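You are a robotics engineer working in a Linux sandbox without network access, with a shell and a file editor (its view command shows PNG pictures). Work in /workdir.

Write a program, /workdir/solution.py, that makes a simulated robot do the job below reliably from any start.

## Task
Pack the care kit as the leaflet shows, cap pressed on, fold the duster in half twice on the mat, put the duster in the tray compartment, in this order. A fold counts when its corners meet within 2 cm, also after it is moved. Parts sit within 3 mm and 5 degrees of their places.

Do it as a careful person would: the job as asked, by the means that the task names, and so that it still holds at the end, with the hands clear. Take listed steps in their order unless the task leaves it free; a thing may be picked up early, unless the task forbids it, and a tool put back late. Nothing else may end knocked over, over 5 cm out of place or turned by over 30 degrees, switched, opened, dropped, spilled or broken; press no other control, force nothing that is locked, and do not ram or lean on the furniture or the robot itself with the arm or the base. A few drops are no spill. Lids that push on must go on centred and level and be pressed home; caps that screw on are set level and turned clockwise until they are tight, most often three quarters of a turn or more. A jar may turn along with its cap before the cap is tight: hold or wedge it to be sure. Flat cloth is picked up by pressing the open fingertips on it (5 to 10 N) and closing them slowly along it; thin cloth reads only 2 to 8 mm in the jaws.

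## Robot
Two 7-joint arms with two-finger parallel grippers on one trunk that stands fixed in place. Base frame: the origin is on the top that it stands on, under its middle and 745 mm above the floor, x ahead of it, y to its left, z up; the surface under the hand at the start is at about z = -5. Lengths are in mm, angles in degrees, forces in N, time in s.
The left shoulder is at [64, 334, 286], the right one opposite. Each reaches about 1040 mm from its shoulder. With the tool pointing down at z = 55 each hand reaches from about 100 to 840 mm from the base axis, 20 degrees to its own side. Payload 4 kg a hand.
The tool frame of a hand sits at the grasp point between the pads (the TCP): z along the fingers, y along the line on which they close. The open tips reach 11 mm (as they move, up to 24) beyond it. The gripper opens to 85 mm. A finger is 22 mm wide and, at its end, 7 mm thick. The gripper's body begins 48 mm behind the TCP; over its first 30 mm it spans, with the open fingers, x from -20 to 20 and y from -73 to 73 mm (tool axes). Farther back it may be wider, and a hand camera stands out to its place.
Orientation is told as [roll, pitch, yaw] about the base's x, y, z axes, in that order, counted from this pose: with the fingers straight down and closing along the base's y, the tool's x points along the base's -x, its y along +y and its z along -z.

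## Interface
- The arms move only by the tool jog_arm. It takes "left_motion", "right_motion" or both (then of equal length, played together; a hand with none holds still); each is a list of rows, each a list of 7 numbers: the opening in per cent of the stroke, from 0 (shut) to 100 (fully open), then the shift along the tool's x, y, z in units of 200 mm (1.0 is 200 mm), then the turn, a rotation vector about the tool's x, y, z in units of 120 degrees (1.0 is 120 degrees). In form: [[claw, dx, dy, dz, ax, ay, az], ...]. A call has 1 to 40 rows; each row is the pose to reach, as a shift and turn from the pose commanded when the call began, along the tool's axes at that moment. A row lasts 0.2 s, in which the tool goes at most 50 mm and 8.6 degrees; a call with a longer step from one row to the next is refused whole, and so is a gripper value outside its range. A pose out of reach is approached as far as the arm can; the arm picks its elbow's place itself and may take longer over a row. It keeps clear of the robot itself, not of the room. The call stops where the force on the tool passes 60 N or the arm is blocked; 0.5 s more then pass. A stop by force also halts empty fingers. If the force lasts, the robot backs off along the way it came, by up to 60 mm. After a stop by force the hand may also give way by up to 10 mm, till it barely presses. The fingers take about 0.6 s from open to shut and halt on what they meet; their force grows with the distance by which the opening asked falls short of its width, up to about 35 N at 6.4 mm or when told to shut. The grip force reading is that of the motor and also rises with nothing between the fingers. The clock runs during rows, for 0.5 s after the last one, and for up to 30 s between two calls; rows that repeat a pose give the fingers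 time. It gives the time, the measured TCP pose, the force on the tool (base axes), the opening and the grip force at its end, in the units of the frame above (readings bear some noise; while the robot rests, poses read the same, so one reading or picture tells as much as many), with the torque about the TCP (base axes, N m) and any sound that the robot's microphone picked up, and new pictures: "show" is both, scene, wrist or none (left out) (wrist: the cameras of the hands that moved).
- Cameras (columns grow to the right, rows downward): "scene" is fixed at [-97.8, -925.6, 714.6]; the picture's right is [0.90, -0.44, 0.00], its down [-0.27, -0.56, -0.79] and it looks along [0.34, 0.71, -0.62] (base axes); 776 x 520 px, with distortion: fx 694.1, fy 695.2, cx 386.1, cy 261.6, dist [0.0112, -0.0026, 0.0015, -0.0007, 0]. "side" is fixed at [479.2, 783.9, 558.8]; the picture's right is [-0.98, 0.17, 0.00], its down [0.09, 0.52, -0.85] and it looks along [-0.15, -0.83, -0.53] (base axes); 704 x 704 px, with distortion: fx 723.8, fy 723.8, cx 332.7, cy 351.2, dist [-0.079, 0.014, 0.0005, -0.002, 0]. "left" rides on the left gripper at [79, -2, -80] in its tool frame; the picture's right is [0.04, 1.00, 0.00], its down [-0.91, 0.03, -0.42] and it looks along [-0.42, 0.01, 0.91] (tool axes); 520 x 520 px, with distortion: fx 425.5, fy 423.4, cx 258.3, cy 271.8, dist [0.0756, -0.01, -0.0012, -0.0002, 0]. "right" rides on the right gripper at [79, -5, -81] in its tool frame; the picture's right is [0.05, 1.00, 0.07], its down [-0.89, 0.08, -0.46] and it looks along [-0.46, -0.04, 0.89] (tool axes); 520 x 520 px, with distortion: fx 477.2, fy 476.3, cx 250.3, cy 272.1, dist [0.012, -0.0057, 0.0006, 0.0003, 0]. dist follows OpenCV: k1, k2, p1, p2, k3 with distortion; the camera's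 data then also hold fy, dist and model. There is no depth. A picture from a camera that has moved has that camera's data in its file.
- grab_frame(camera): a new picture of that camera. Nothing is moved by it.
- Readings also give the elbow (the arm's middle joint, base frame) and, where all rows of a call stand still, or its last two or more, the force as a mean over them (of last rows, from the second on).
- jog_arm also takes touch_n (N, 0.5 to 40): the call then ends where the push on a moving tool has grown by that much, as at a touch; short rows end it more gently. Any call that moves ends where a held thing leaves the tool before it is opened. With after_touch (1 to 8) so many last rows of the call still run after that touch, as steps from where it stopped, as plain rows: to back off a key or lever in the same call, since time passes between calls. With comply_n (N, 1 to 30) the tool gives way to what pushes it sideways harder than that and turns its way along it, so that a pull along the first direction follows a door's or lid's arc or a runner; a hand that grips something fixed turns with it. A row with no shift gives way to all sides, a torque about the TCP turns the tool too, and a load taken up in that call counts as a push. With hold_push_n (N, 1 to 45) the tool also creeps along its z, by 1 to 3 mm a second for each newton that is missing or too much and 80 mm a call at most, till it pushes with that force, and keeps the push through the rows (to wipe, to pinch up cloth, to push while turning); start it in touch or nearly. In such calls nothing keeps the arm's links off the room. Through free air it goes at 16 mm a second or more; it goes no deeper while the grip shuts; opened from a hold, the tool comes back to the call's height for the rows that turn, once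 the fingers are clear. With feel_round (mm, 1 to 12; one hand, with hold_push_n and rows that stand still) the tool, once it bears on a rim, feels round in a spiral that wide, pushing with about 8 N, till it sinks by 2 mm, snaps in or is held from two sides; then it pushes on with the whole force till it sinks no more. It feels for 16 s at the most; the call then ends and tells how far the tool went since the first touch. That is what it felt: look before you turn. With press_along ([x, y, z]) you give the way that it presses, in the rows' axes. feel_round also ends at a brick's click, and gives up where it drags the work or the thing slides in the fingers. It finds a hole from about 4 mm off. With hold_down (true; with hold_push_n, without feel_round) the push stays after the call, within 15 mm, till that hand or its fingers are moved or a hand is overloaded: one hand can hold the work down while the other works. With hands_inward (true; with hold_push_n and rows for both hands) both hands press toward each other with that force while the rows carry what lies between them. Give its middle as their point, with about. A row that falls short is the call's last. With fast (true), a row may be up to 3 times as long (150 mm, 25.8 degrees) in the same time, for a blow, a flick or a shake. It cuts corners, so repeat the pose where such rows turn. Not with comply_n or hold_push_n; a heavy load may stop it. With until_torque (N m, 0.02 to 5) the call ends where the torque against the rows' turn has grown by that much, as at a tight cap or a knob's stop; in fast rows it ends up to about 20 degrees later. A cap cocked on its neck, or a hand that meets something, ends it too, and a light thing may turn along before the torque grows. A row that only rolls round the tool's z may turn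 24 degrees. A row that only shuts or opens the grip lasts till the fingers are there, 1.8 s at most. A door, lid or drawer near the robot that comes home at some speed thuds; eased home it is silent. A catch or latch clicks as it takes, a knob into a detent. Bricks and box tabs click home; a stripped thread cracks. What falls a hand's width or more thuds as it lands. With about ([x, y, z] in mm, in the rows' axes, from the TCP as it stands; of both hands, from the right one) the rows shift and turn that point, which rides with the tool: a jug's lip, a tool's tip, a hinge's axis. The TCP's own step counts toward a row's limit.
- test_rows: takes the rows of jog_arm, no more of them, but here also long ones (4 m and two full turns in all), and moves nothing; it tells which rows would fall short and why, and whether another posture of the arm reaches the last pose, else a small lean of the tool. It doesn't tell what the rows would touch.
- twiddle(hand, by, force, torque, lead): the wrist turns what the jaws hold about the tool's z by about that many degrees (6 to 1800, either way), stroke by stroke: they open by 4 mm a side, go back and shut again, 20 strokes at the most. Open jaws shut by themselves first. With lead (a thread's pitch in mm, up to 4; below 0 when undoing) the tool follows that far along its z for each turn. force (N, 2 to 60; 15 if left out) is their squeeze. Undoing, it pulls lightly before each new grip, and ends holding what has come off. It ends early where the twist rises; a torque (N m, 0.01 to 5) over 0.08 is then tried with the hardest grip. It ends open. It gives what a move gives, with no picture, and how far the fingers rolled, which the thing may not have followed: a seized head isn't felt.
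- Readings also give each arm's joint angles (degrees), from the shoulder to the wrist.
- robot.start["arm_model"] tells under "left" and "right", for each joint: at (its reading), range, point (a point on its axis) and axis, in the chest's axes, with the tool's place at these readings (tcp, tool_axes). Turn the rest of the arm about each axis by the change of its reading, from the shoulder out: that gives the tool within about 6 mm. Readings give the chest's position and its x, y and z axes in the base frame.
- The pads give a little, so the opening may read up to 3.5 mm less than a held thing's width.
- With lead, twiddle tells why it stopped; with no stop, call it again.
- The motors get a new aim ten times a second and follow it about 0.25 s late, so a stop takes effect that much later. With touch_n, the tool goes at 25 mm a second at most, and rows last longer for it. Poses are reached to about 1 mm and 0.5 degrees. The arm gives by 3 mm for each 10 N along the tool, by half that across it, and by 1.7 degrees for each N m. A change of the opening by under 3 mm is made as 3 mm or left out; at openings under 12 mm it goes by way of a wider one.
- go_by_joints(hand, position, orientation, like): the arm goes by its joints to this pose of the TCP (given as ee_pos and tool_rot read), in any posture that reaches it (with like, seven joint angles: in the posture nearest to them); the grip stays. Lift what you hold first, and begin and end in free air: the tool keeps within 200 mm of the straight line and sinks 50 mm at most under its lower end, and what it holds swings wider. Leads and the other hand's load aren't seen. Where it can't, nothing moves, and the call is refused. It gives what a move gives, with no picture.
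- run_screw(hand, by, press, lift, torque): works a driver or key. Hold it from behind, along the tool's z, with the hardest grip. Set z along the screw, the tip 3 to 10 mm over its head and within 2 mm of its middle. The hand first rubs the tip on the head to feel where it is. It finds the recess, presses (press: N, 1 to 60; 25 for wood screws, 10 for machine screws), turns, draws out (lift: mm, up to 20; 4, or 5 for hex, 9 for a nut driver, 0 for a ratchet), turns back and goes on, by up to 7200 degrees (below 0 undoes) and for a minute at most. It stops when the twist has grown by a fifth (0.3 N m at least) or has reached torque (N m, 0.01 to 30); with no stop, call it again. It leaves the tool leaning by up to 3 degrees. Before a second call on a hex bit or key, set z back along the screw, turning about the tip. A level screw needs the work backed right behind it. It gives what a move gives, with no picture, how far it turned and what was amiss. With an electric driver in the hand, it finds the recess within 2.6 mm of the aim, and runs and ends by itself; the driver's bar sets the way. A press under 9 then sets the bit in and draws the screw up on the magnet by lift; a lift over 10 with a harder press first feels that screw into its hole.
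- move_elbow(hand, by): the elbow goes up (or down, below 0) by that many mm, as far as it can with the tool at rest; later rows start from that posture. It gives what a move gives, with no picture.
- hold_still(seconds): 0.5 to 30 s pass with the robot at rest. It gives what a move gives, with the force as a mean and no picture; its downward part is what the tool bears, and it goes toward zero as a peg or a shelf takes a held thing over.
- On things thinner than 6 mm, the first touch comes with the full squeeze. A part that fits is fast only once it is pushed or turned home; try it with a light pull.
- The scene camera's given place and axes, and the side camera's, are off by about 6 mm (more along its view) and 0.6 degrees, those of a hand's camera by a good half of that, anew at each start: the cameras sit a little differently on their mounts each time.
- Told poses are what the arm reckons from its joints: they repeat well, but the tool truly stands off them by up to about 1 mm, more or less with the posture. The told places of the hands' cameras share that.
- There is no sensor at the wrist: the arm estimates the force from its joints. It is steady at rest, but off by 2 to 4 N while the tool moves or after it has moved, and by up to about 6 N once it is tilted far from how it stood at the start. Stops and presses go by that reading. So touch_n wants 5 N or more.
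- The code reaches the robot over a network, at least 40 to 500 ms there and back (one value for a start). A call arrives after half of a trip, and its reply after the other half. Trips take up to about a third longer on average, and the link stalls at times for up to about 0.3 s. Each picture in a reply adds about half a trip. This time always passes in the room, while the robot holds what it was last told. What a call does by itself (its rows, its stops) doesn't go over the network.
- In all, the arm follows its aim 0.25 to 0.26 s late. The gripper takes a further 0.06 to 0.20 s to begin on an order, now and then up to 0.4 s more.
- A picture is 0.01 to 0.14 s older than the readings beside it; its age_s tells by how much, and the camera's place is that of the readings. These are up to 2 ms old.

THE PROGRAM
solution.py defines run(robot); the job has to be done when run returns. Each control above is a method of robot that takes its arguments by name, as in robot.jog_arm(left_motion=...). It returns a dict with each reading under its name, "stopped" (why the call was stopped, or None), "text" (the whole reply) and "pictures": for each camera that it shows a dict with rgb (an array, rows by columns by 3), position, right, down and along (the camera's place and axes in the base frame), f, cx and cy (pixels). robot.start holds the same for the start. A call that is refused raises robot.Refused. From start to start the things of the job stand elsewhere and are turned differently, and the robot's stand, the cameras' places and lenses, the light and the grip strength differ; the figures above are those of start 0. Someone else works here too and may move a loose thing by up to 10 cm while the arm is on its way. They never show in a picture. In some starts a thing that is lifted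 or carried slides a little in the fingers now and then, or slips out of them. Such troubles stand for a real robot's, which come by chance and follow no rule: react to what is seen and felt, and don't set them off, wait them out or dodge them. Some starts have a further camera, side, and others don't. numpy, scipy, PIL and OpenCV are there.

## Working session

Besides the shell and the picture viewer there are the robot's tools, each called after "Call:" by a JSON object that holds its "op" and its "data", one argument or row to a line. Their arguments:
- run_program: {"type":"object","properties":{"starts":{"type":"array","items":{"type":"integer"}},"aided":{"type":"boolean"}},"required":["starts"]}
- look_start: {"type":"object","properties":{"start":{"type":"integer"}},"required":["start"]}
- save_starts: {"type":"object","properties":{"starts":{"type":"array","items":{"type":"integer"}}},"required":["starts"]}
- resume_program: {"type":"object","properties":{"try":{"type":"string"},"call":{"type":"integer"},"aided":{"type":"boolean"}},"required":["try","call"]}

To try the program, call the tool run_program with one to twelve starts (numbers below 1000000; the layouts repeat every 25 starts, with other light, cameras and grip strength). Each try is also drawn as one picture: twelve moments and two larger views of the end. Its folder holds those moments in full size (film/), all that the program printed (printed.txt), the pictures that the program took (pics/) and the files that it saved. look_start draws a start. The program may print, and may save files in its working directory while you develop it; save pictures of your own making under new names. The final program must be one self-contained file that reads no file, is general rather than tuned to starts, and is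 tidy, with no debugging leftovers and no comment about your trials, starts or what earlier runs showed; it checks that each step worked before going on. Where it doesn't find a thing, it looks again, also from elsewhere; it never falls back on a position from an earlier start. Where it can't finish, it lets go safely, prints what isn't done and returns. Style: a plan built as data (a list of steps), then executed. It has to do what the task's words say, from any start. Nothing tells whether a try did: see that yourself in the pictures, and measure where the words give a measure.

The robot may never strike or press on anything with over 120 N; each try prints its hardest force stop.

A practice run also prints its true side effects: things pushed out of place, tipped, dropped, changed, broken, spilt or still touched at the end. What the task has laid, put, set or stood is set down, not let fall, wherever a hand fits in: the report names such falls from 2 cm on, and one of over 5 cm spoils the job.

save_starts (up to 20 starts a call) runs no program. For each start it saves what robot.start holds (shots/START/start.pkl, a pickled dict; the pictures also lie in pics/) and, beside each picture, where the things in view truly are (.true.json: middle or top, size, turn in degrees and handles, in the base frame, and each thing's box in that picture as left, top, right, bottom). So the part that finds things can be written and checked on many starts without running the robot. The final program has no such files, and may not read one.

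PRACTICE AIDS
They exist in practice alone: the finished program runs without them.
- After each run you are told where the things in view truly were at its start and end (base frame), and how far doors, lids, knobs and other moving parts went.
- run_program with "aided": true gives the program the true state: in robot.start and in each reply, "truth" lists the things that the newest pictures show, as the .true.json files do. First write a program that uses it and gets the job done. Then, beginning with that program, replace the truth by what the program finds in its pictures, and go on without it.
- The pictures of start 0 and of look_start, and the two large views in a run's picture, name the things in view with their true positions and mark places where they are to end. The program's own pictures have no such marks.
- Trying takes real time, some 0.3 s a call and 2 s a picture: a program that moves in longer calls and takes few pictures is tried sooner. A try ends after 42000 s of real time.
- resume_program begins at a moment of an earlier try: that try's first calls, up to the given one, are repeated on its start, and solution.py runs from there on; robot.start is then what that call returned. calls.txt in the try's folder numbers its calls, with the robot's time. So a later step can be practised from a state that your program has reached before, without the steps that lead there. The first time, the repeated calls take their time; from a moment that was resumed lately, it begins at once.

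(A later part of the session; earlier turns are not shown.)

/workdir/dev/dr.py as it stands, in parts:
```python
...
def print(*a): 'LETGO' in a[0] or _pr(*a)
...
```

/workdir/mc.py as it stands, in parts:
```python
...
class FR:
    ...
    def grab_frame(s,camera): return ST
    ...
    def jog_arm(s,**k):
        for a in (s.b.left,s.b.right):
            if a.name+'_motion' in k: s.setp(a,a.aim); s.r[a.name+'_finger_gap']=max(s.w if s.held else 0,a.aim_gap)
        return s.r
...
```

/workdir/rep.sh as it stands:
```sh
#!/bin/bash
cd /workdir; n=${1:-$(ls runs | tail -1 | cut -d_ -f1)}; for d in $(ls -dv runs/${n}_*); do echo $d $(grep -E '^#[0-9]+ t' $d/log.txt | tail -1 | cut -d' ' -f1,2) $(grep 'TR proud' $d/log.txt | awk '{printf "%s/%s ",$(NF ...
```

```bash
cd /workdir && cat src/a_base.py src/b_arm.py
```

```text
"""Pack the care kit, fold the duster twice on the mat and lay it in the tray's compartment.

Lengths are in mm, angles in degrees and forces in N. The frames of the tray and of the mat have
x pointing away from the robot, y to its left and z up.
"""
from contextlib import suppress
from dataclasses import dataclass, replace
from functools import cached_property, lru_cache
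from itertools import islice, permutations, product

import cv2
import numpy as np
from scipy.optimize import linear_sum_assignment
from scipy.spatial.transform import Rotation

X, Y, Z = np.eye(3)
FINGERS_DOWN = np.diag([-1.0, 1.0, -1.0])


class Trouble(Exception):
    """A step did not work out."""


class Refusal(Trouble):
    """A move could not be begun."""


# ---------------------------------------------------------------------------------------------
# Geometry
# ---------------------------------------------------------------------------------------------

def norm(vector):
    return np.linalg.norm(vector, axis=-1)


def unit(vector):
    return vector / np.maximum(norm(vector), 1e-9)[..., None]


def level(vector):
    return vector * [1, 1, 0]


def bearing(vector):
    return np.degrees(np.arctan2(vector[1], vector[0]))


def wrap(angle, period=360):
    return (angle + period / 2) % period - period / 2


def sin(angle):
    return np.sin(np.radians(angle))


def cos(angle):
    return np.cos(np.radians(angle))


def spin(rotation_vector):
    return cv2.Rodrigues(np.radians(np.asarray(rotation_vector, float)))[0]


def spin_of(axes):
    return Rotation.from_matrix(axes).as_rotvec(degrees=True)


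def hand_axes(yaw, pitch=0.0):
    """Tool axes with the fingers down, tipped about their closing line (camera up if above 0)."""
    return spin(yaw * Z) @ spin(pitch * Y) @ FINGERS_DOWN


@dataclass(frozen=True)
class Pose:
    """A frame: its origin and, as columns, its axes."""
    at: np.ndarray
    axes: np.ndarray

    def __matmul__(self, other):
        return Pose(self.out(other.at), self.axes @ other.axes)

    def __add__(self, shift):
        return Pose(self.at + shift, self.axes)

    def out(self, points):
        return np.asarray(points, float) @ self.axes.T + self.at

    def into(self, points):
        return (points - self.at) @ self.axes

    def inverse(self):
        return Pose(-self.at @ self.axes, self.axes.T)

    def turned(self, rotation_vector):
        return Pose(self.at, spin(rotation_vector) @ self.axes)

    def toward(self, other, share):
        return Pose(self.at + share * (other.at - self.at),
                    self.axes @ spin(share * spin_of(self.axes.T @ other.axes)))

    @property
    def yaw(self):
        return bearing(self.axes[:, 0])


def upright(at, yaw=0.0):
    return Pose(np.asarray(at, float), spin(yaw * Z))


@dataclass(frozen=True)
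class Block:
    """A box that the hands keep clear of; its edges along z are rounded."""
    pose: Pose
    low: tuple
    high: tuple
    rounding: float = 0.0

    @cached_property
    def top(self):
        return self.pose.out(list(product(*zip(self.low, self.high))))[:, 2].max()

    def distance(self, points):
        local = self.pose.into(points)
        beyond = np.maximum(self.low - local, local - self.high)
        across = beyond[..., :2] + self.rounding
        side = norm(np.maximum(across, 0)) + np.minimum(across.max(-1), 0) - self.rounding
        end = beyond[..., 2]
        return np.hypot(np.maximum(side, 0), np.maximum(end, 0)) + np.minimum(np.maximum(side, end), 0)


def pillar(at, radius, bottom, top):
    return Block(upright(level(at)), (-radius, -radius, bottom), (radius, radius, top), radius)


def box_skin(low, high, spacing):
    """Points on the faces of a box."""
    ticks = [np.linspace(a, b, int(np.ceil((b - a) / spacing)) + 1) for a, b in zip(low, high)]
    grid = np.stack(np.meshgrid(*ticks), -1).reshape(-1, 3)
    return grid[(np.isclose(grid, low) | np.isclose(grid, high)).any(1)]


def ring(radius, height, count):
    angles = (np.arange(count) + 0.5) * 360 / count
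    return np.c_[radius * cos(angles), radius * sin(angles), np.full(count, height)]


# ---------------------------------------------------------------------------------------------
# The arms
# ---------------------------------------------------------------------------------------------

STROKE = 85.0
PAD_HALF_WIDTH, TIP_THICKNESS = 11.0, 7.5
LINK_RADIUS = 46.0


def tip_reach(gap):
    """How far the fingertips stand beyond the TCP; they swing on a linkage."""
    return np.sqrt(57.1 ** 2 - (gap / 2 - 5) ** 2) - 32.6


def finger_boxes(gap):
    """Pad, back and knuckle of both fingers, each as its low and high corner in the tool frame."""
    inner, tip = gap / 2, tip_reach(gap)
    boxes = [((-11, inner, tip - 40), (11, inner + TIP_THICKNESS, tip)),
             ((-11, inner + 7, tip - 40), (11, inner + 14, tip - 6)),
             ((-16, inner, tip - 70), (16, inner + 31, tip - 39))]
    return boxes + [((a[0], -b[1], a[2]), (b[0], -a[1], b[2])) for a, b in boxes]


@lru_cache(None)
def hand_skin(gap):
    """Points on the fingers, linkage, palm, counterweight, cameras and wrist, in the tool frame."""
    linkage = 64 + gap / 8
    boxes = [((-10, -linkage, -90), (10, linkage, -50)), ((-20, -42, -100), (20, 42, -48)),
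             ((-57, -18, -121), (-30, 18, -80)), ((35, -48, -167), (83, 48, -140))]
    return np.vstack([box_skin(*box, 8) for box in finger_boxes(gap) + [((61, -16, -119), (101, 16, -79))]]
                     + [box_skin(*box, 16) for box in boxes]
                     + [ring(39 if z > -260 else 55, z, 14) for z in range(-100, -350, -20)])


class Arm:
    """One arm: its readings, and its kinematics with the elbow straight above the reach."""

    def __init__(self, body, name):
        self.body, self.name = body, name
        model = body.reply["arm_model"][name]
        points = np.array(model["point"]) + body.reply["chest position"]
        self.shoulder = level(points[0]) + points[1, 2] * Z
        self.upper, self.fore = norm(points[3] - points[1]), norm(points[5] - points[3])
        self.hand = norm(np.subtract(model["tcp"], model["point"][5]))
        self.sense = np.sign(model["axis"][0][2])
        self.limits = np.array(model["range"])
        self.aim = self.pose
        self.aim_gap = min(self.gap, STROKE)
        self.load = np.empty((0, 3))
        self.balks = []    # poses on the way to which the hand has met something
        self.camera_error = upright(np.zeros(3))
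        self.mount = self.pose.inverse() @ self.look().camera

    def reading(self, key):
        return np.array(self.body.reply[f"{self.name}_{key}"], float)

    @property
    def pose(self):
        turn = Rotation.from_euler("xyz", self.reading("tool_rot"), degrees=True)
        return Pose(self.reading("ee_pos"), turn.as_matrix() @ FINGERS_DOWN)

    @property
    def gap(self):
        return float(self.reading("finger_gap"))

    @property
    def holds_something(self):
        return self.aim_gap == 0 and self.gap > 0.7

    def joints_for(self, pose):
        wrist = pose.at - self.hand * pose.axes[:, 2] - self.shoulder
        stretch = (wrist @ wrist - self.upper ** 2 - self.fore ** 2) / (2 * self.upper * self.fore)
        elbow = np.degrees(np.arccos(np.clip(stretch, -1, 1)))
        lift = bearing([wrist[2], norm(wrist[:2])]) - bearing(
            [self.upper + self.fore * cos(elbow), self.fore * sin(elbow)])
        rest = (spin(bearing(wrist) * Z) @ spin((lift + elbow) * Y)).T @ pose.axes * [-1, -1, 1]
        twist = wrap(bearing(rest[:, 2]), 180)
        rest = spin(-twist * Z) @ rest
        bend, roll = bearing([rest[2, 2], rest[0, 2]]), bearing([rest[1, 1], rest[1, 0]])
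        return np.array([self.sense * bearing(wrist), lift, 0, elbow,
                         -self.sense * twist, bend, -self.sense * roll])

    def pose_for(self, joints):
        twists = joints[::2] * self.sense * [1, -1, -1, -1]
        at, axes = self.shoulder, np.eye(3)
        for twist, bend, length in zip(twists, joints[1::2], (self.upper, self.fore, self.hand)):
            axes = axes @ spin(twist * Z) @ spin(bend * Y)
            at = at + length * axes[:, 2]
        return Pose(at, axes @ spin(twists[3] * Z) * [-1, -1, 1])

    def links(self, joints):
        """Points along the middle of the upper arm and the forearm."""
        upper, fore = (spin(self.sense * joints[0] * Z) @ spin(bend * Y) @ Z for bend in np.cumsum(joints[[1, 3]]))
        shares = np.linspace(0, 1, 10)[1:, None]
        return self.shoulder + np.vstack([shares * self.upper * upper, self.upper * upper + shares * self.fore * fore])

    def slack(self, pose):
        """Degrees left to the nearest joint limit; a nearly straight elbow counts as one."""
        joints = self.joints_for(pose)
        return min((joints - self.limits[:, 0]).min(), (self.limits[:, 1] - joints).min(),
                   (joints[3] - 14) / 2)

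    def move(self, *waypoints, **options):
        return self.body.move({self: waypoints}, **options)

    def set_gap(self, gap, rows=2):
        self.move((self.aim, gap), rows=rows, dwell=1)

    def settle(self, pose):
        """Go to a pose nearby and take out what the joints' friction leaves over."""
        for _ in range(4):
            self.aim = self.pose
            self.move(pose, step=20, dwell=1)
            self.check()
            if norm(self.pose.at - pose.at) < 0.3:
                break

    def swing(self, pose):
        """Go to a pose by the joints, in the planned posture."""
        angles = Rotation.from_matrix(pose.axes @ FINGERS_DOWN).as_euler("xyz", degrees=True)
        reply = self.body.call("go_by_joints", hand=self.name, position=pose.at.tolist(),
                               orientation=angles.tolist(), like=self.joints_for(pose).tolist())
        self.aim = self.pose if reply["stopped"] else pose
        self.check()

    def check(self):
        if self.body.reply["stopped"]:
            raise Trouble(f"the {self.name} arm was stopped: {self.body.reply['stopped']}")

    def clearance(self, poses, blocks, gap=None, load=None):
        """The least distance from the hand and its load, at these poses, to the blocks."""
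        skin = np.vstack([hand_skin(round(self.aim_gap if gap is None else gap)),
                          self.load if load is None else load])
        points = np.vstack([pose.out(skin) for pose in poses])
        coarse = points[::12]
        near = [block for block in blocks if block.distance(coarse).min() < 90]
        return min([block.distance(points).min() for block in near], default=50.0)

    def raised(self, pose, height, radius, straight):
        """The pose moved up to a height and out from the arm's column, where it is short of them."""
        outward = level(pose.at - self.shoulder)
        return Pose(pose.at + max(0, height - pose.at[2]) * Z + max(0, radius - norm(outward)) * unit(outward),
                    hand_axes(bearing(pose.axes[:, 1]) - 90) if straight else pose.axes)

    def sweep(self, start, end):
        """The tool's poses while the joints go evenly from one set of angles to another."""
        count = int(np.abs((end - start) * [3, 3, 2, 3, 1, 2, 0.8]).max() / 6) + 3
        return [self.pose_for(joints) for joints in np.linspace(start, end, count)]

    def detours(self, start, goal):
        """Chains of poses to go by, the plainest first: above both ends, swung round, or with the arm drawn in."""
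        floor = min(start.at[2], goal.at[2])
        for straight, rise, radius in product((False, True), (0, 40, 80, 130, 200, 280), (0, 180, 320)):
            yield [self.raised(pose, floor + rise, radius, straight) for pose in (start, goal)]
        for rise in (0, 80, 160):
            first, last = (self.raised(pose, floor + rise, 0, False) for pose in (start, goal))
            for a, b in permutations(map(self.joints_for, (first, last))):
                yield [first, self.pose_for(np.r_[a[0], b[1:]]), last]
        for share, rise, elbow in product((0.3, 0.6, 1), (0, 50, 100), (110, 80)):
            ends = [pose + rise * Z for pose in (start, goal)]
            drawn = [self.pose_for(joints + share * np.r_[0, -joints[1], 0, elbow - joints[3], 0, 0, 0])
                     for joints in map(self.joints_for, ends)]
            yield [ends[0], *drawn, ends[1]]
            yield [ends[0], drawn[0], *(self.raised(pose, 0, 0, True) for pose in drawn), drawn[1], ends[1]]

    def ways(self, goal):
        """The chains of joint moves to a goal, each with the poses that the tool passes."""
        start = self.pose
        for vias in self.detours(start, goal):
            vias = [via for via in vias if min(norm(via.at - start.at), norm(via.at - goal.at)) > 5]
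            if all(self.slack(via) >= 0 for via in vias):
                stops = [self.reading("joint angles"), *map(self.joints_for, vias + [goal])]
                yield vias + [goal], [pose for a, b in zip(stops, stops[1:]) for pose in self.sweep(a, b)]

    def route(self, goal, blocks):
        """The plainest way to the goal that stays clear of the blocks, if any; with a load, the lowest and shortest."""
        ends, ways = [self.pose, self.pose_for(self.reading("joint angles")), goal], self.ways(goal)
        if len(self.load):
            floor = min(end.at[2] for end in ends) - 30
            ways = sorted(ways, key=lambda way: sum(pose.at[2] - floor for pose in way[1]))
        wanted = min(20, self.clearance(ends, blocks) - 2)
        best, widest = None, min(3, wanted)
        for route, poses in ways:
            room = self.clearance(poses, blocks)
            if room >= wanted:
                return route
            if room > widest:
                best, widest = route, room
        return best

    def glide(self, pose):
        """Go to a pose slowly, in rows along the way that the joints would take. Tells whether it got there."""
        arrived = self.move(*self.sweep(self.joints_for(self.aim), self.joints_for(pose))[1:], step=22)
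        self.check()
        return arrived

    def travel(self, goal, blocks):
        """Go to a pose by a clear way; where there is none from here, by way of a pose ahead of the shoulder."""
        route, ahead = self.route(goal, blocks), Pose(self.shoulder + 280 * X, hand_axes(180))
        if not route and self.clearance([ahead], blocks) > 20:
            self.follow(self.route(ahead, blocks))
            route = self.route(goal, blocks)
        self.follow(route)

    def follow(self, route):
        """Go through a chain of poses; a load is carried slowly."""
        if not route:
            raise Refusal(f"the {self.name} arm has no clear way")
        for pose in route:
            try:
                if not (len(self.load) and self.glide(pose)):
                    self.swing(pose)
            except Refusal:
                if not self.glide(pose):
                    raise

    def look(self):
        return View(self, self.body.robot.grab_frame(camera=self.name)["pictures"][self.name])

    def blocks(self):
        """Its hand, cameras and links, for the other arm to keep clear of."""
        return [Block(self.pose, (-45, -75, -330), (45, 75, -45), 30), Block(self.pose, (-16, -60, -45), (16, 60, 25)),
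                Block(self.pose, (-55, -46, -165), (97, 46, -83)),
                *(pillar(point, LINK_RADIUS, point[2] - LINK_RADIUS, point[2] + LINK_RADIUS)
                  for point in self.links(self.joints_for(self.pose))[1::2])]


class Body:
    """The robot: both arms, their cameras and the latest readings."""

    def __init__(self, robot):
        self.robot, self.reply = robot, robot.start
        self.left, self.right = Arm(self, "left"), Arm(self, "right")

    def call(self, control, **arguments):
        try:
            self.reply = getattr(self.robot, control)(**arguments)
        except self.robot.Refused as refusal:
            raise Refusal(f"{control} was refused: {refusal}") from None
        return self.reply

    def move(self, paths, step=40.0, rows=1, dwell=0, **options):
        """Lead hands together along straight lines through waypoints: poses or (pose, gap) pairs.

        Each leg takes at least so many rows, of at most one step each. Tells whether all were run.
        """
        tracks = {arm: [(arm.aim, arm.aim_gap)] for arm in paths}
        for ends in zip(*paths.values()):
            legs = [(track, *track[-1], *(end if isinstance(end, tuple) else (end, track[-1][1])))
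                    for track, end in zip(tracks.values(), ends)]
            count = int(np.ceil(max(max(rows, norm(b.at - a.at) / step, norm(spin_of(a.axes.T @ b.axes)) / 8)
                                    for _, a, _, b, _ in legs)))
            for track, a, gap_a, b, gap_b in legs:
                track += [(a.toward(b, share), gap_a + share * (gap_b - gap_a))
                          for share in np.arange(1, count + 1) / count]
        tracks = {arm: track[1:] + track[-1:] * dwell for arm, track in tracks.items()}
        for first in range(0, max(map(len, tracks.values())), 40):
            motions = {}
            for arm, track in tracks.items():
                batch, back = track[first:first + 40], arm.aim.inverse()
                motions[f"{arm.name}_motion"] = [
                    np.r_[np.clip(100 * gap / STROKE, 0, 100), (back @ pose).at / 200,
                          spin_of((back @ pose).axes) / 120].tolist() for pose, gap in batch]
                arm.aim, arm.aim_gap = batch[-1]
            reply = self.call("jog_arm", **motions, **options)
            cut_short = bool(reply["stopped"]) or "out of reach" in reply["text"]
            if cut_short or "hold_push_n" in options:
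                for arm in paths:
                    arm.aim = arm.pose
            if cut_short:
                return False
        return True

    def blocks(self, table):
        """The robot's own columns, foot plates, shoulders and middle post."""
        blocks = [pillar(np.zeros(3), 47, table, 400), Block(upright(np.zeros(3)), (-80, -25, 60), (80, 25, 135))]
        for arm in (self.left, self.right):
            blocks += [pillar(arm.shoulder, 48, table, 330), pillar(arm.shoulder, 75, 190, 335),
                       Block(upright(level(arm.shoulder)), (-56, -56, table), (56, 56, 1))]
        return blocks
```

View /workdir/runs/129_start605/film/10_819s.png

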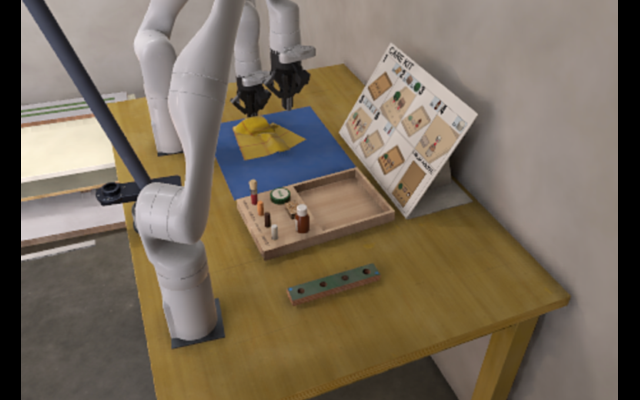

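Call:
{"op": "run_program", "data": {
  "starts": [605],
  "aided": true
}}

```text
start 605: the program ran to its end; ended at 1298 s after 648 calls; force stops 0; side effects: none; picture: runs/130_start605/film.png
truly, at the start (base frame, mm): small wax tin middle [502.0, -208.0, 12.0], turned 178.0 degrees; cork block middle [349.0, -372.0, 15.0], turned -129.0 degrees; oil bottle middle [574.0, -225.0, 40.0], turned 164.0 degrees; wax brush middle [331.0, -317.0, 47.0], turned -84.0 degrees; beech wax stick middle [381.0, -312.0, 32.0], turned -84.0 degrees; walnut wax stick middle [282.0, -322.0, 32.0], turned -84.0 degrees; white wax stick middle [431.0, -306.0, 32.0], turned -84.0 degrees; bottle cap middle [258.0, -371.0, 6.0], turned 93.0 degrees; duster middle [331.0, 259.0, 2.0], its own corners [[161.0, 352.0, 1.0], [233.0, 91.0, 1.0], [501.0, 165.0, 1.0], [429.0, 427.0, 1.0]], 99% lying open; mat top [346.0, 238.0, 1.0], turned -84.0 degrees; tray compartment top [446.0, -64.0, 4.0], turned -81.0 degrees; leaflet middle [660.0, 66.0, 131.0], turned -84.0 degrees; wooden tray middle [377.0, -75.0, 13.0], turned -81.0 degrees
truly, at the end (base frame, mm): small wax tin middle [302.0, -27.0, 28.0], turned -84.0 degrees; cork block middle [323.0, -86.0, 27.0], turned -81.0 degrees; oil bottle middle [329.0, -149.0, 46.0], turned -147.0 degrees; wax brush middle [238.0, -28.0, 49.0], turned 5.0 degrees; beech wax stick middle [245.0, -72.0, 34.0], turned -40.0 degrees; walnut wax stick middle [253.0, -118.0, 34.0], turned -41.0 degrees; white wax stick middle [259.0, -164.0, 34.0], turned -51.0 degrees; bottle cap middle [329.0, -149.0, 85.0], turned 177.0 degrees; duster middle [445.0, -57.0, 7.0], its own corners [[374.0, 0.0, 5.0], [371.0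, 3.0, 6.0], [372.0, 4.0, 7.0], [374.0, -5.0, 4.0]], 26% lying open; mat top [346.0, 238.0, 1.0], turned -84.0 degrees; tray compartment top [446.0, -64.0, 4.0], turned -81.0 degrees
```

```bash
cd /workdir && ./rep.sh 130 && awk '/REP STEP fold the duster in half #/,/REP STEP check the first/' runs/130_start605/log.txt | cut -c1-170 | sed -n 1,90p
```

```text
runs/130_start605 #648 t1297.5 0.4/0.0 0.0/0.0 -0.0/0.0 0.3/0.0 0.3/0.0 0.1/0.0 0.3/0.0 0.3/0.0
!! pack the cork block: the right arm was stopped: stopped in row 1 (right hand): the held thing left the tool; the commanded pose is now the measured one
!! pack the wax brush: the right arm was stopped: stopped in row 10 (right hand): the held thing left the tool; the commanded pose is now the measured one
> uster  [[-141,136],[-141,-135],[137,-136],[138,136]] d [-10,22] s0.53 y1.13/0.00
>  once  [[0,-1],[0,-270],[1,-270],[1,-2]] d [-1,-2] s0.75 y1.14/0.00 pinch 8 1.9 1.9
> overlap 4.2 3.9 lean 5
> twice 6 [[2,-3],[0,0],[0,-3],[3,-4]] d [-2,2] s0.72 y1.14/0.00 scoop 1.9
> twice 10 [[5,-3],[2,0],[3,1],[4,-8]] d [3,9] s0.57 y1.15/0.00 ov 2.9 19 scoop 4.8
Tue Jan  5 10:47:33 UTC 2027
REP STEP fold the duster in half #552
#553 t1085.8 go_ l  [111.1, 471.2, 451.2] [0.2, -0.2, -110.2] F [1.1, 0.3, -0.5] gap 85.2 0.0 q [-67, -21, 2, 96, 0, 105, -1] 
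#554 t1087.0 jog r  [221.3, 6.1, 208.2] [-0.2, -15.1, -70.5] F [-1.5, -1.1, -0.1] gap 85.2 0.0 q [70, 23, -2, 98, 10, 71, 33] 
#555 t1091.4 go_ r  [371.0, 267.2, 325.4] [0.2, 10.1, -151.8] F [-2.2, -2.3, -1.9] gap 85.2 0.0 q [66, 50, 2, 25, 4, 96, -35] 
#556 t1092.3 jog r  [370.8, 267.1, 325.9] [0.2, 10.1, -151.8] F [-2.0, -1.5, -1.8] gap 85.2 0.0 q [66, 50, 2, 25, 4, 96, -35] 
#557 PIC right fold_first/find_cloth/find_cloth
#558 t1097.0 go_ r  [327.4, 272.0, 325.8] [-0.1, 9.9, -81.9] F [1.0, 0.0, -0.5] gap 85.2 0.1 q [63, 46, -1, 34, -5, 92, 34] 
#559 t1097.9 jog r  [327.5, 272.0, 325.8] [-0.1, 9.9, -82.0] F [1.1, 0.1, -0.5] gap 85.2 0.1 q [63, 46, -1, 34, -5, 92, 34] 
#560 PIC right fold_first/find_cloth/find_cloth
REP > uster  [[-141,136],[-141,-135],[137,-136],[138,136]] d [-10,22] s0.53 y1.13/0.00
#561 t1100.5 jog r  [327.6, 271.9, 325.8] [-0.1, 9.9, -81.9] F [0.1, -1.6, 0.4] gap 55.2 0.1 q [63, 46, -1, 34, -5, 92, 34] 
#562 t1109.7 go_ r  [363.2, 150.0, 99.5] [0.0, 0.0, 105.5] F [-0.8, 1.5, -0.1] gap 55.2 0.1 q [59, 46, 2, 76, -2, 58, -131] 
#563 t1111.6 jog l  [111.2, 471.2, 451.1] [0.2, -0.2, -110.2] F [1.1, 0.3, -0.4] gap 55.2 0.1 q [-67, -21, 2, 96, 0, 105, -1] 
#564 t1117.1 go_ l  [302.6, 367.8, 99.7] [0.1, 0.1, 105.5] F [-0.1, -0.4, 0.6] gap 55.2 0.1 q [-11, 15, -2, 139, 1, 26, 82] 
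#565 t1118.2 jog l  [302.5, 367.8, 74.4] [0.1, 0.1, 105.6] F [-0.4, -0.3, 0.1] gap 55.2 0.1 q [-11, 20, -2, 141, 2, 19, 82] 
#565 t1118.2 jog r  [363.2, 149.7, 74.8] [0.0, 0.1, 105.5] F [-1.7, -1.4, -1.2] gap 55.2 0.0 q [59, 48, 2, 78, -2, 54, -131] 
#566 PIC right fold_first/check_unmoved
#567 t1119.8 jog l  [302.4, 367.8, 39.6] [0.2, 0.1, 105.6] F [-0.7, -0.7, 0.9] gap 55.2 0.1 q [-10, 28, -1, 143, 2, 10, 81] 
#567 t1119.8 jog r  [363.5, 149.8, 39.6] [0.0, 0.0, 105.5] F [-2.3, 0.8, 1.0] gap 55.2 0.1 q [59, 51, 2, 79, -2, 50, -130] 
#568 t1121.1 jog l  [302.1, 368.0, 26.9] [0.1, 0.1, 105.6] F [-0.3, 0.3, 1.2] gap 55.2 0.0 q [-10, 30, -1, 144, 3, 6, 81] 
#568 t1121.1 jog r  [363.3, 149.5, 26.7] [0.0, 0.1, 105.5] F [-1.1, 0.2, -0.6] gap 55.2 0.2 q [59, 52, 2, 79, -2, 49, -130] 
#569 t1124.4 jog r {'touch_n': 5} [363.6, 149.7, 22.0] [0.0, 0.1, 105.5] F [0.0, -0.7, 1.1] gap 55.2 0.1 q [59, 52, 2, 79, -2, 48, -130] ["stopped in row 13 (right hand):
#570 t1127.9 jog l {'touch_n': 5} [302.9, 368.0, 22.0] [0.1, 0.1, 105.6] F [0.5, -0.3, 1.5] gap 55.2 0.4 q [-10, 32, -1, 144, 3, 5, 81] ["stopped in row 14 (left hand): t
#571 t1130.2 jog l {'hold_push_n': 7} [303.0, 368.0, 21.7] [0.1, 0.1, 105.6] F [0.0, -0.6, 6.9] gap 55.7 1.0 q [-10, 32, -1, 144, 3, 5, 81] 
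#571 t1130.2 jog r {'hold_push_n': 7} [363.9, 149.8, 21.6] [0.1, 0.0, 105.5] F [-1.7, -2.7, 7.0] gap 55.9 2.0 q [59, 53, 2, 79, -2, 48, -130] 
#572 t1134.0 jog l {'hold_push_n': 8} [302.5, 368.4, 25.4] [0.0, -0.2, 105.8] F [0.9, -0.8, 8.4] gap 27.6 0.0 q [-9, 31, 0, 144, 3, 6, 80] 
#572 t1134.0 jog r {'hold_push_n': 8} [363.8, 151.4, 25.4] [-0.1, -0.3, 105.6] F [-1.3, 0.8, 8.0] gap 27.1 2.8 q [59, 52, 2, 79, -3, 48, -130] 
#573 t1135.5 jog l  [302.1, 366.9, 25.8] [0.2, 0.2, 105.3] F [0.3, -0.5, 0.9] gap 27.6 0.0 q [-10, 31, -1, 144, 3, 6, 81] 
#573 t1135.5 jog r  [363.5, 150.1, 25.7] [0.0, -0.1, 105.6] F [-1.0, 2.0, 1.8] gap 26.4 0.3 q [59, 52, 2, 79, -3, 48, -130] 
#574 t1139.1 jog l  [302.4, 366.9, 26.1] [0.2, 0.1, 105.4] F [-1.1, -0.6, 4.2] gap 1.9 27.2 q [-10, 31, -1, 144, 3, 6, 81] 
#574 t1139.1 jog r  [363.9, 149.6, 25.9] [-0.1, 0.2, 105.8] F [-0.7, -2.1, 5.3] gap 1.9 26.6 q [59, 52, 3, 79, -2, 48, -130] 
#575 t1142.8 jog l  [301.5, 370.7, 193.5] [0.2, 0.1, 105.4] F [0.4, -1.1, -0.7] gap 1.9 27.1 q [-14, 1, -4, 129, 0, 50, 85] 
#575 t1142.8 jog r  [363.7, 146.7, 191.0] [-0.1, 0.3, 105.7] F [0.7, -2.2, -1.7] gap 1.9 27.3 q [60, 40, 4, 70, -2, 70, -130] 
#576 t1144.9 jog l  [280.5, 317.7, 194.0] [0.1, 0.4, 96.2] F [0.0, -0.2, 1.3] gap 1.9 26.4 q [-9, -2, -10, 132, -1, 50, 83] 
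#576 t1144.9 jog r  [305.7, 86.9, 191.1] [-0.1, 0.4, 96.6] F [-1.1, 1.4, -0.9] gap 1.9 27.2 q [64, 30, 6, 89, -3, 62, -140] 
#577 t1151.2 jog l  [456.6, 336.3, 33.4] [9.9, 0.4, 96.1] F [-0.5, -1.8, 0.7] gap 1.9 26.6 q [-7, 42, -8, 105, 6, 43, 81] 
#577 t1151.2 jog r  [481.2, 105.1, 30.8] [9.9, 0.2, 96.1] F [-2.7, -3.0, 0.2] gap 1.9 26.3 q [44, 62, 2, 56, -8, 70, -123] 
#578 t1155.7 jog l  [313.6, 321.7, 194.8] [0.2, 0.3, 96.2] F [1.1, -1.1, -1.1] gap 1.9 27.0 q [-10, 2, -12, 128, 0, 50, 82] 
#578 t1155.7 jog r  [339.6, 90.8, 192.7] [0.1, 0.3, 96.3] F [-0.4, -2.0, -2.7] gap 1.9 27.1 q [60, 32, 6, 84, -4, 64, -137] 
#579 t1158.0 jog l  [238.1, 222.4, 195.4] [0.1, 0.4, 99.0] F [0.1, 0.4, 0.3] gap 1.9 27.2 q [2, -5, -26, 134, -3, 50, 55] 
#579 t1158.0 jog r  [275.9, -7.3, 192.5] [0.2, 0.3, 99.0] F [-0.3, -1.7, 0.5] gap 1.9 27.1 q [60, 18, 6, 107, -2, 55, -135] 
#580 t1164.7 jog l  [446.8, 257.7, 33.4] [10.0, 7.1, 99.1] F [-0.3, -0.6, 0.9] gap 1.9 27.1 q [-10, 43, -20, 108, 6, 39, 71] 
#580 t1164.7 jog r  [482.7, 29.7, 58.1] [10.1, 6.9, 99.3] F [-3.1, -2.5, 0.7] gap 1.9 27.1 q [43, 56, 6, 64, -4, 72, -119] 
#581 t1166.2 jog l  [449.7, 257.7, 41.5] [10.0, 7.1, 99.1] F [0.9, -0.8, -1.4] gap 44.9 0.1 q [-10, 42, -20, 107, 6, 41, 71] 
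#581 t1166.2 jog r  [485.9, 30.5, 65.5] [10.1, 6.9, 99.3] F [-2.3, -2.4, 0.3] gap 45.1 0.1 q [43, 56, 6, 63, -4, 73, -119] 
#582 t1167.7 jog l  [452.1, 259.1, 76.2] [10.0, 7.1, 99.1] F [-0.3, -0.7, -0.3] gap 44.9 0.0 q [-11, 38, -21, 106, 5, 46, 71] 
#582 t1167.7 jog r  [488.8, 30.9, 100.6] [10.1, 6.9, 99.3] F [-1.2, -1.9, -0.1] gap 45.1 0.1 q [43, 54, 6, 61, -4, 78, -119] 
#583 t1169.0 jog l  [446.3, 258.6, 141.4] [9.9, 7.1, 99.2] F [-0.4, -1.5, -0.2] gap 44.9 0.0 q [-13, 31, -23, 103, 2, 56, 72] 
#583 t1169.0 jog r  [483.0, 30.1, 165.6] [10.1, 6.9, 99.3] F [-1.4, -2.4, -0.9] gap 45.1 0.1 q [44, 49, 7, 58, -4, 86, -119] 
REP STEP check the first fold #583
```

```bash
cd /workdir && cat > solution.py <<'E'
def show(tag, r):
    print(tag, r['t'], *[(h[0], r[h+'_ee_pos'], r[h+'_force'], r[h+'_finger_gap'], r[h+'_finger_force']) for h in ('left','right')], r['stopped'])
def run(robot):
    show('start', robot.start)
    robot.grab_frame(camera='right'); robot.grab_frame(camera='left')
    for dz in (3, 3, 6, 12):
        rows=[[0,0,0,-dz/200,0,0,0]]*2
        show('up', robot.jog_arm(left_motion=rows, right_motion=rows))
    robot.grab_frame(camera='right'); robot.grab_frame(camera='left')
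E
```

```text
(no output)
```

Call:
{"op": "resume_program", "data": {
  "try": "129_start605",
  "call": 434
}}

```text
start 605: the program ran to its end; ended at 815 s after 8 calls; force stops 0; side effects: ck duster is still touched; picture: runs/131_start605/film.png
truly, at the start (base frame, mm): small wax tin middle [502.0, -208.0, 12.0], turned 178.0 degrees; cork block middle [349.0, -372.0, 15.0], turned -129.0 degrees; oil bottle middle [574.0, -225.0, 40.0], turned 164.0 degrees; wax brush middle [331.0, -317.0, 47.0], turned -84.0 degrees; beech wax stick middle [381.0, -312.0, 32.0], turned -84.0 degrees; walnut wax stick middle [282.0, -322.0, 32.0], turned -84.0 degrees; white wax stick middle [431.0, -306.0, 32.0], turned -84.0 degrees; bottle cap middle [258.0, -371.0, 6.0], turned 93.0 degrees; duster middle [331.0, 259.0, 2.0], its own corners [[161.0, 352.0, 1.0], [233.0, 91.0, 1.0], [501.0, 165.0, 1.0], [429.0, 427.0, 1.0]], 99% lying open; mat top [346.0, 238.0, 1.0], turned -84.0 degrees; tray compartment top [446.0, -64.0, 4.0], turned -81.0 degrees; leaflet middle [660.0, 66.0, 131.0], turned -84.0 degrees; wooden tray middle [377.0, -75.0, 13.0], turned -81.0 degrees
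truly, at the end (base frame, mm): small wax tin middle [302.0, -26.0, 28.0], turned -84.0 degrees; cork block middle [322.0, -87.0, 27.0], turned 99.0 degrees; oil bottle middle [328.0, -150.0, 46.0], turned -147.0 degrees; wax brush middle [238.0, -27.0, 49.0], turned -31.0 degrees; beech wax stick middle [244.0, -73.0, 34.0], turned -31.0 degrees; walnut wax stick middle [253.0, -118.0, 34.0], turned -41.0 degrees; white wax stick middle [260.0, -164.0, 34.0], turned -50.0 degrees; bottle cap middle [328.0, -150.0, 85.0], turned 168.0 degrees; duster middle [333.0, 259.0, 9.0], its own corners [[185.0, 364.0, 1.0], [257.0, 96.0, 1.0], [484.0, 156.0, 1.0], [408.0, 424.0, 1.0]], 87% lying open; mat top [346.0, 238.0, 1.0], turned -84.0 degrees; tray compartment top [446.0, -64.0, 4.0], turned -81.0 degrees; wooden tray middle [377.0, -75.0, 13.0], turned -81.0 degrees; leaflet middle [660.0, 66.0, 131.0], turned -84.0 degrees
start 808.5 ('l', [302.9, 368.3, 26.8], [0.0, 0.4, -0.4], 3.1, 0.1) ('r', [363.3, 150.0, 26.8], [-0.8, -1.1, -0.4], 4.3, 0.1) stopped in row 6 (right hand): the held thing left the tool; the commanded pose is now the measured one
up 810.7 ('l', [302.8, 368.5, 29.9], [-0.3, 0.3, -0.4], 1.9, 26.8) ('r', [363.2, 150.1, 30.1], [-2.1, -2.9, -2.4], 1.9, 27.4) None
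up 811.8 ('l', [302.9, 368.4, 32.7], [-0.3, 0.0, -0.1], 1.9, 27.0) ('r', [363.4, 150.1, 33.1], [-2.9, -2.5, -0.1], 1.9, 26.3) None
up 812.9 ('l', [302.7, 368.3, 39.2], [-0.1, 0.5, -0.9], 1.9, 26.9) ('r', [363.3, 150.0, 39.1], [-1.3, -1.0, -2.2], 1.9, 26.5) None
up 813.9 ('l', [302.6, 368.7, 50.6], [-0.7, -1.7, 0.9], 1.9, 27.2) ('r', [363.0, 149.7, 50.1], [-1.0, -2.2, 0.2], 1.9, 26.5) None
```

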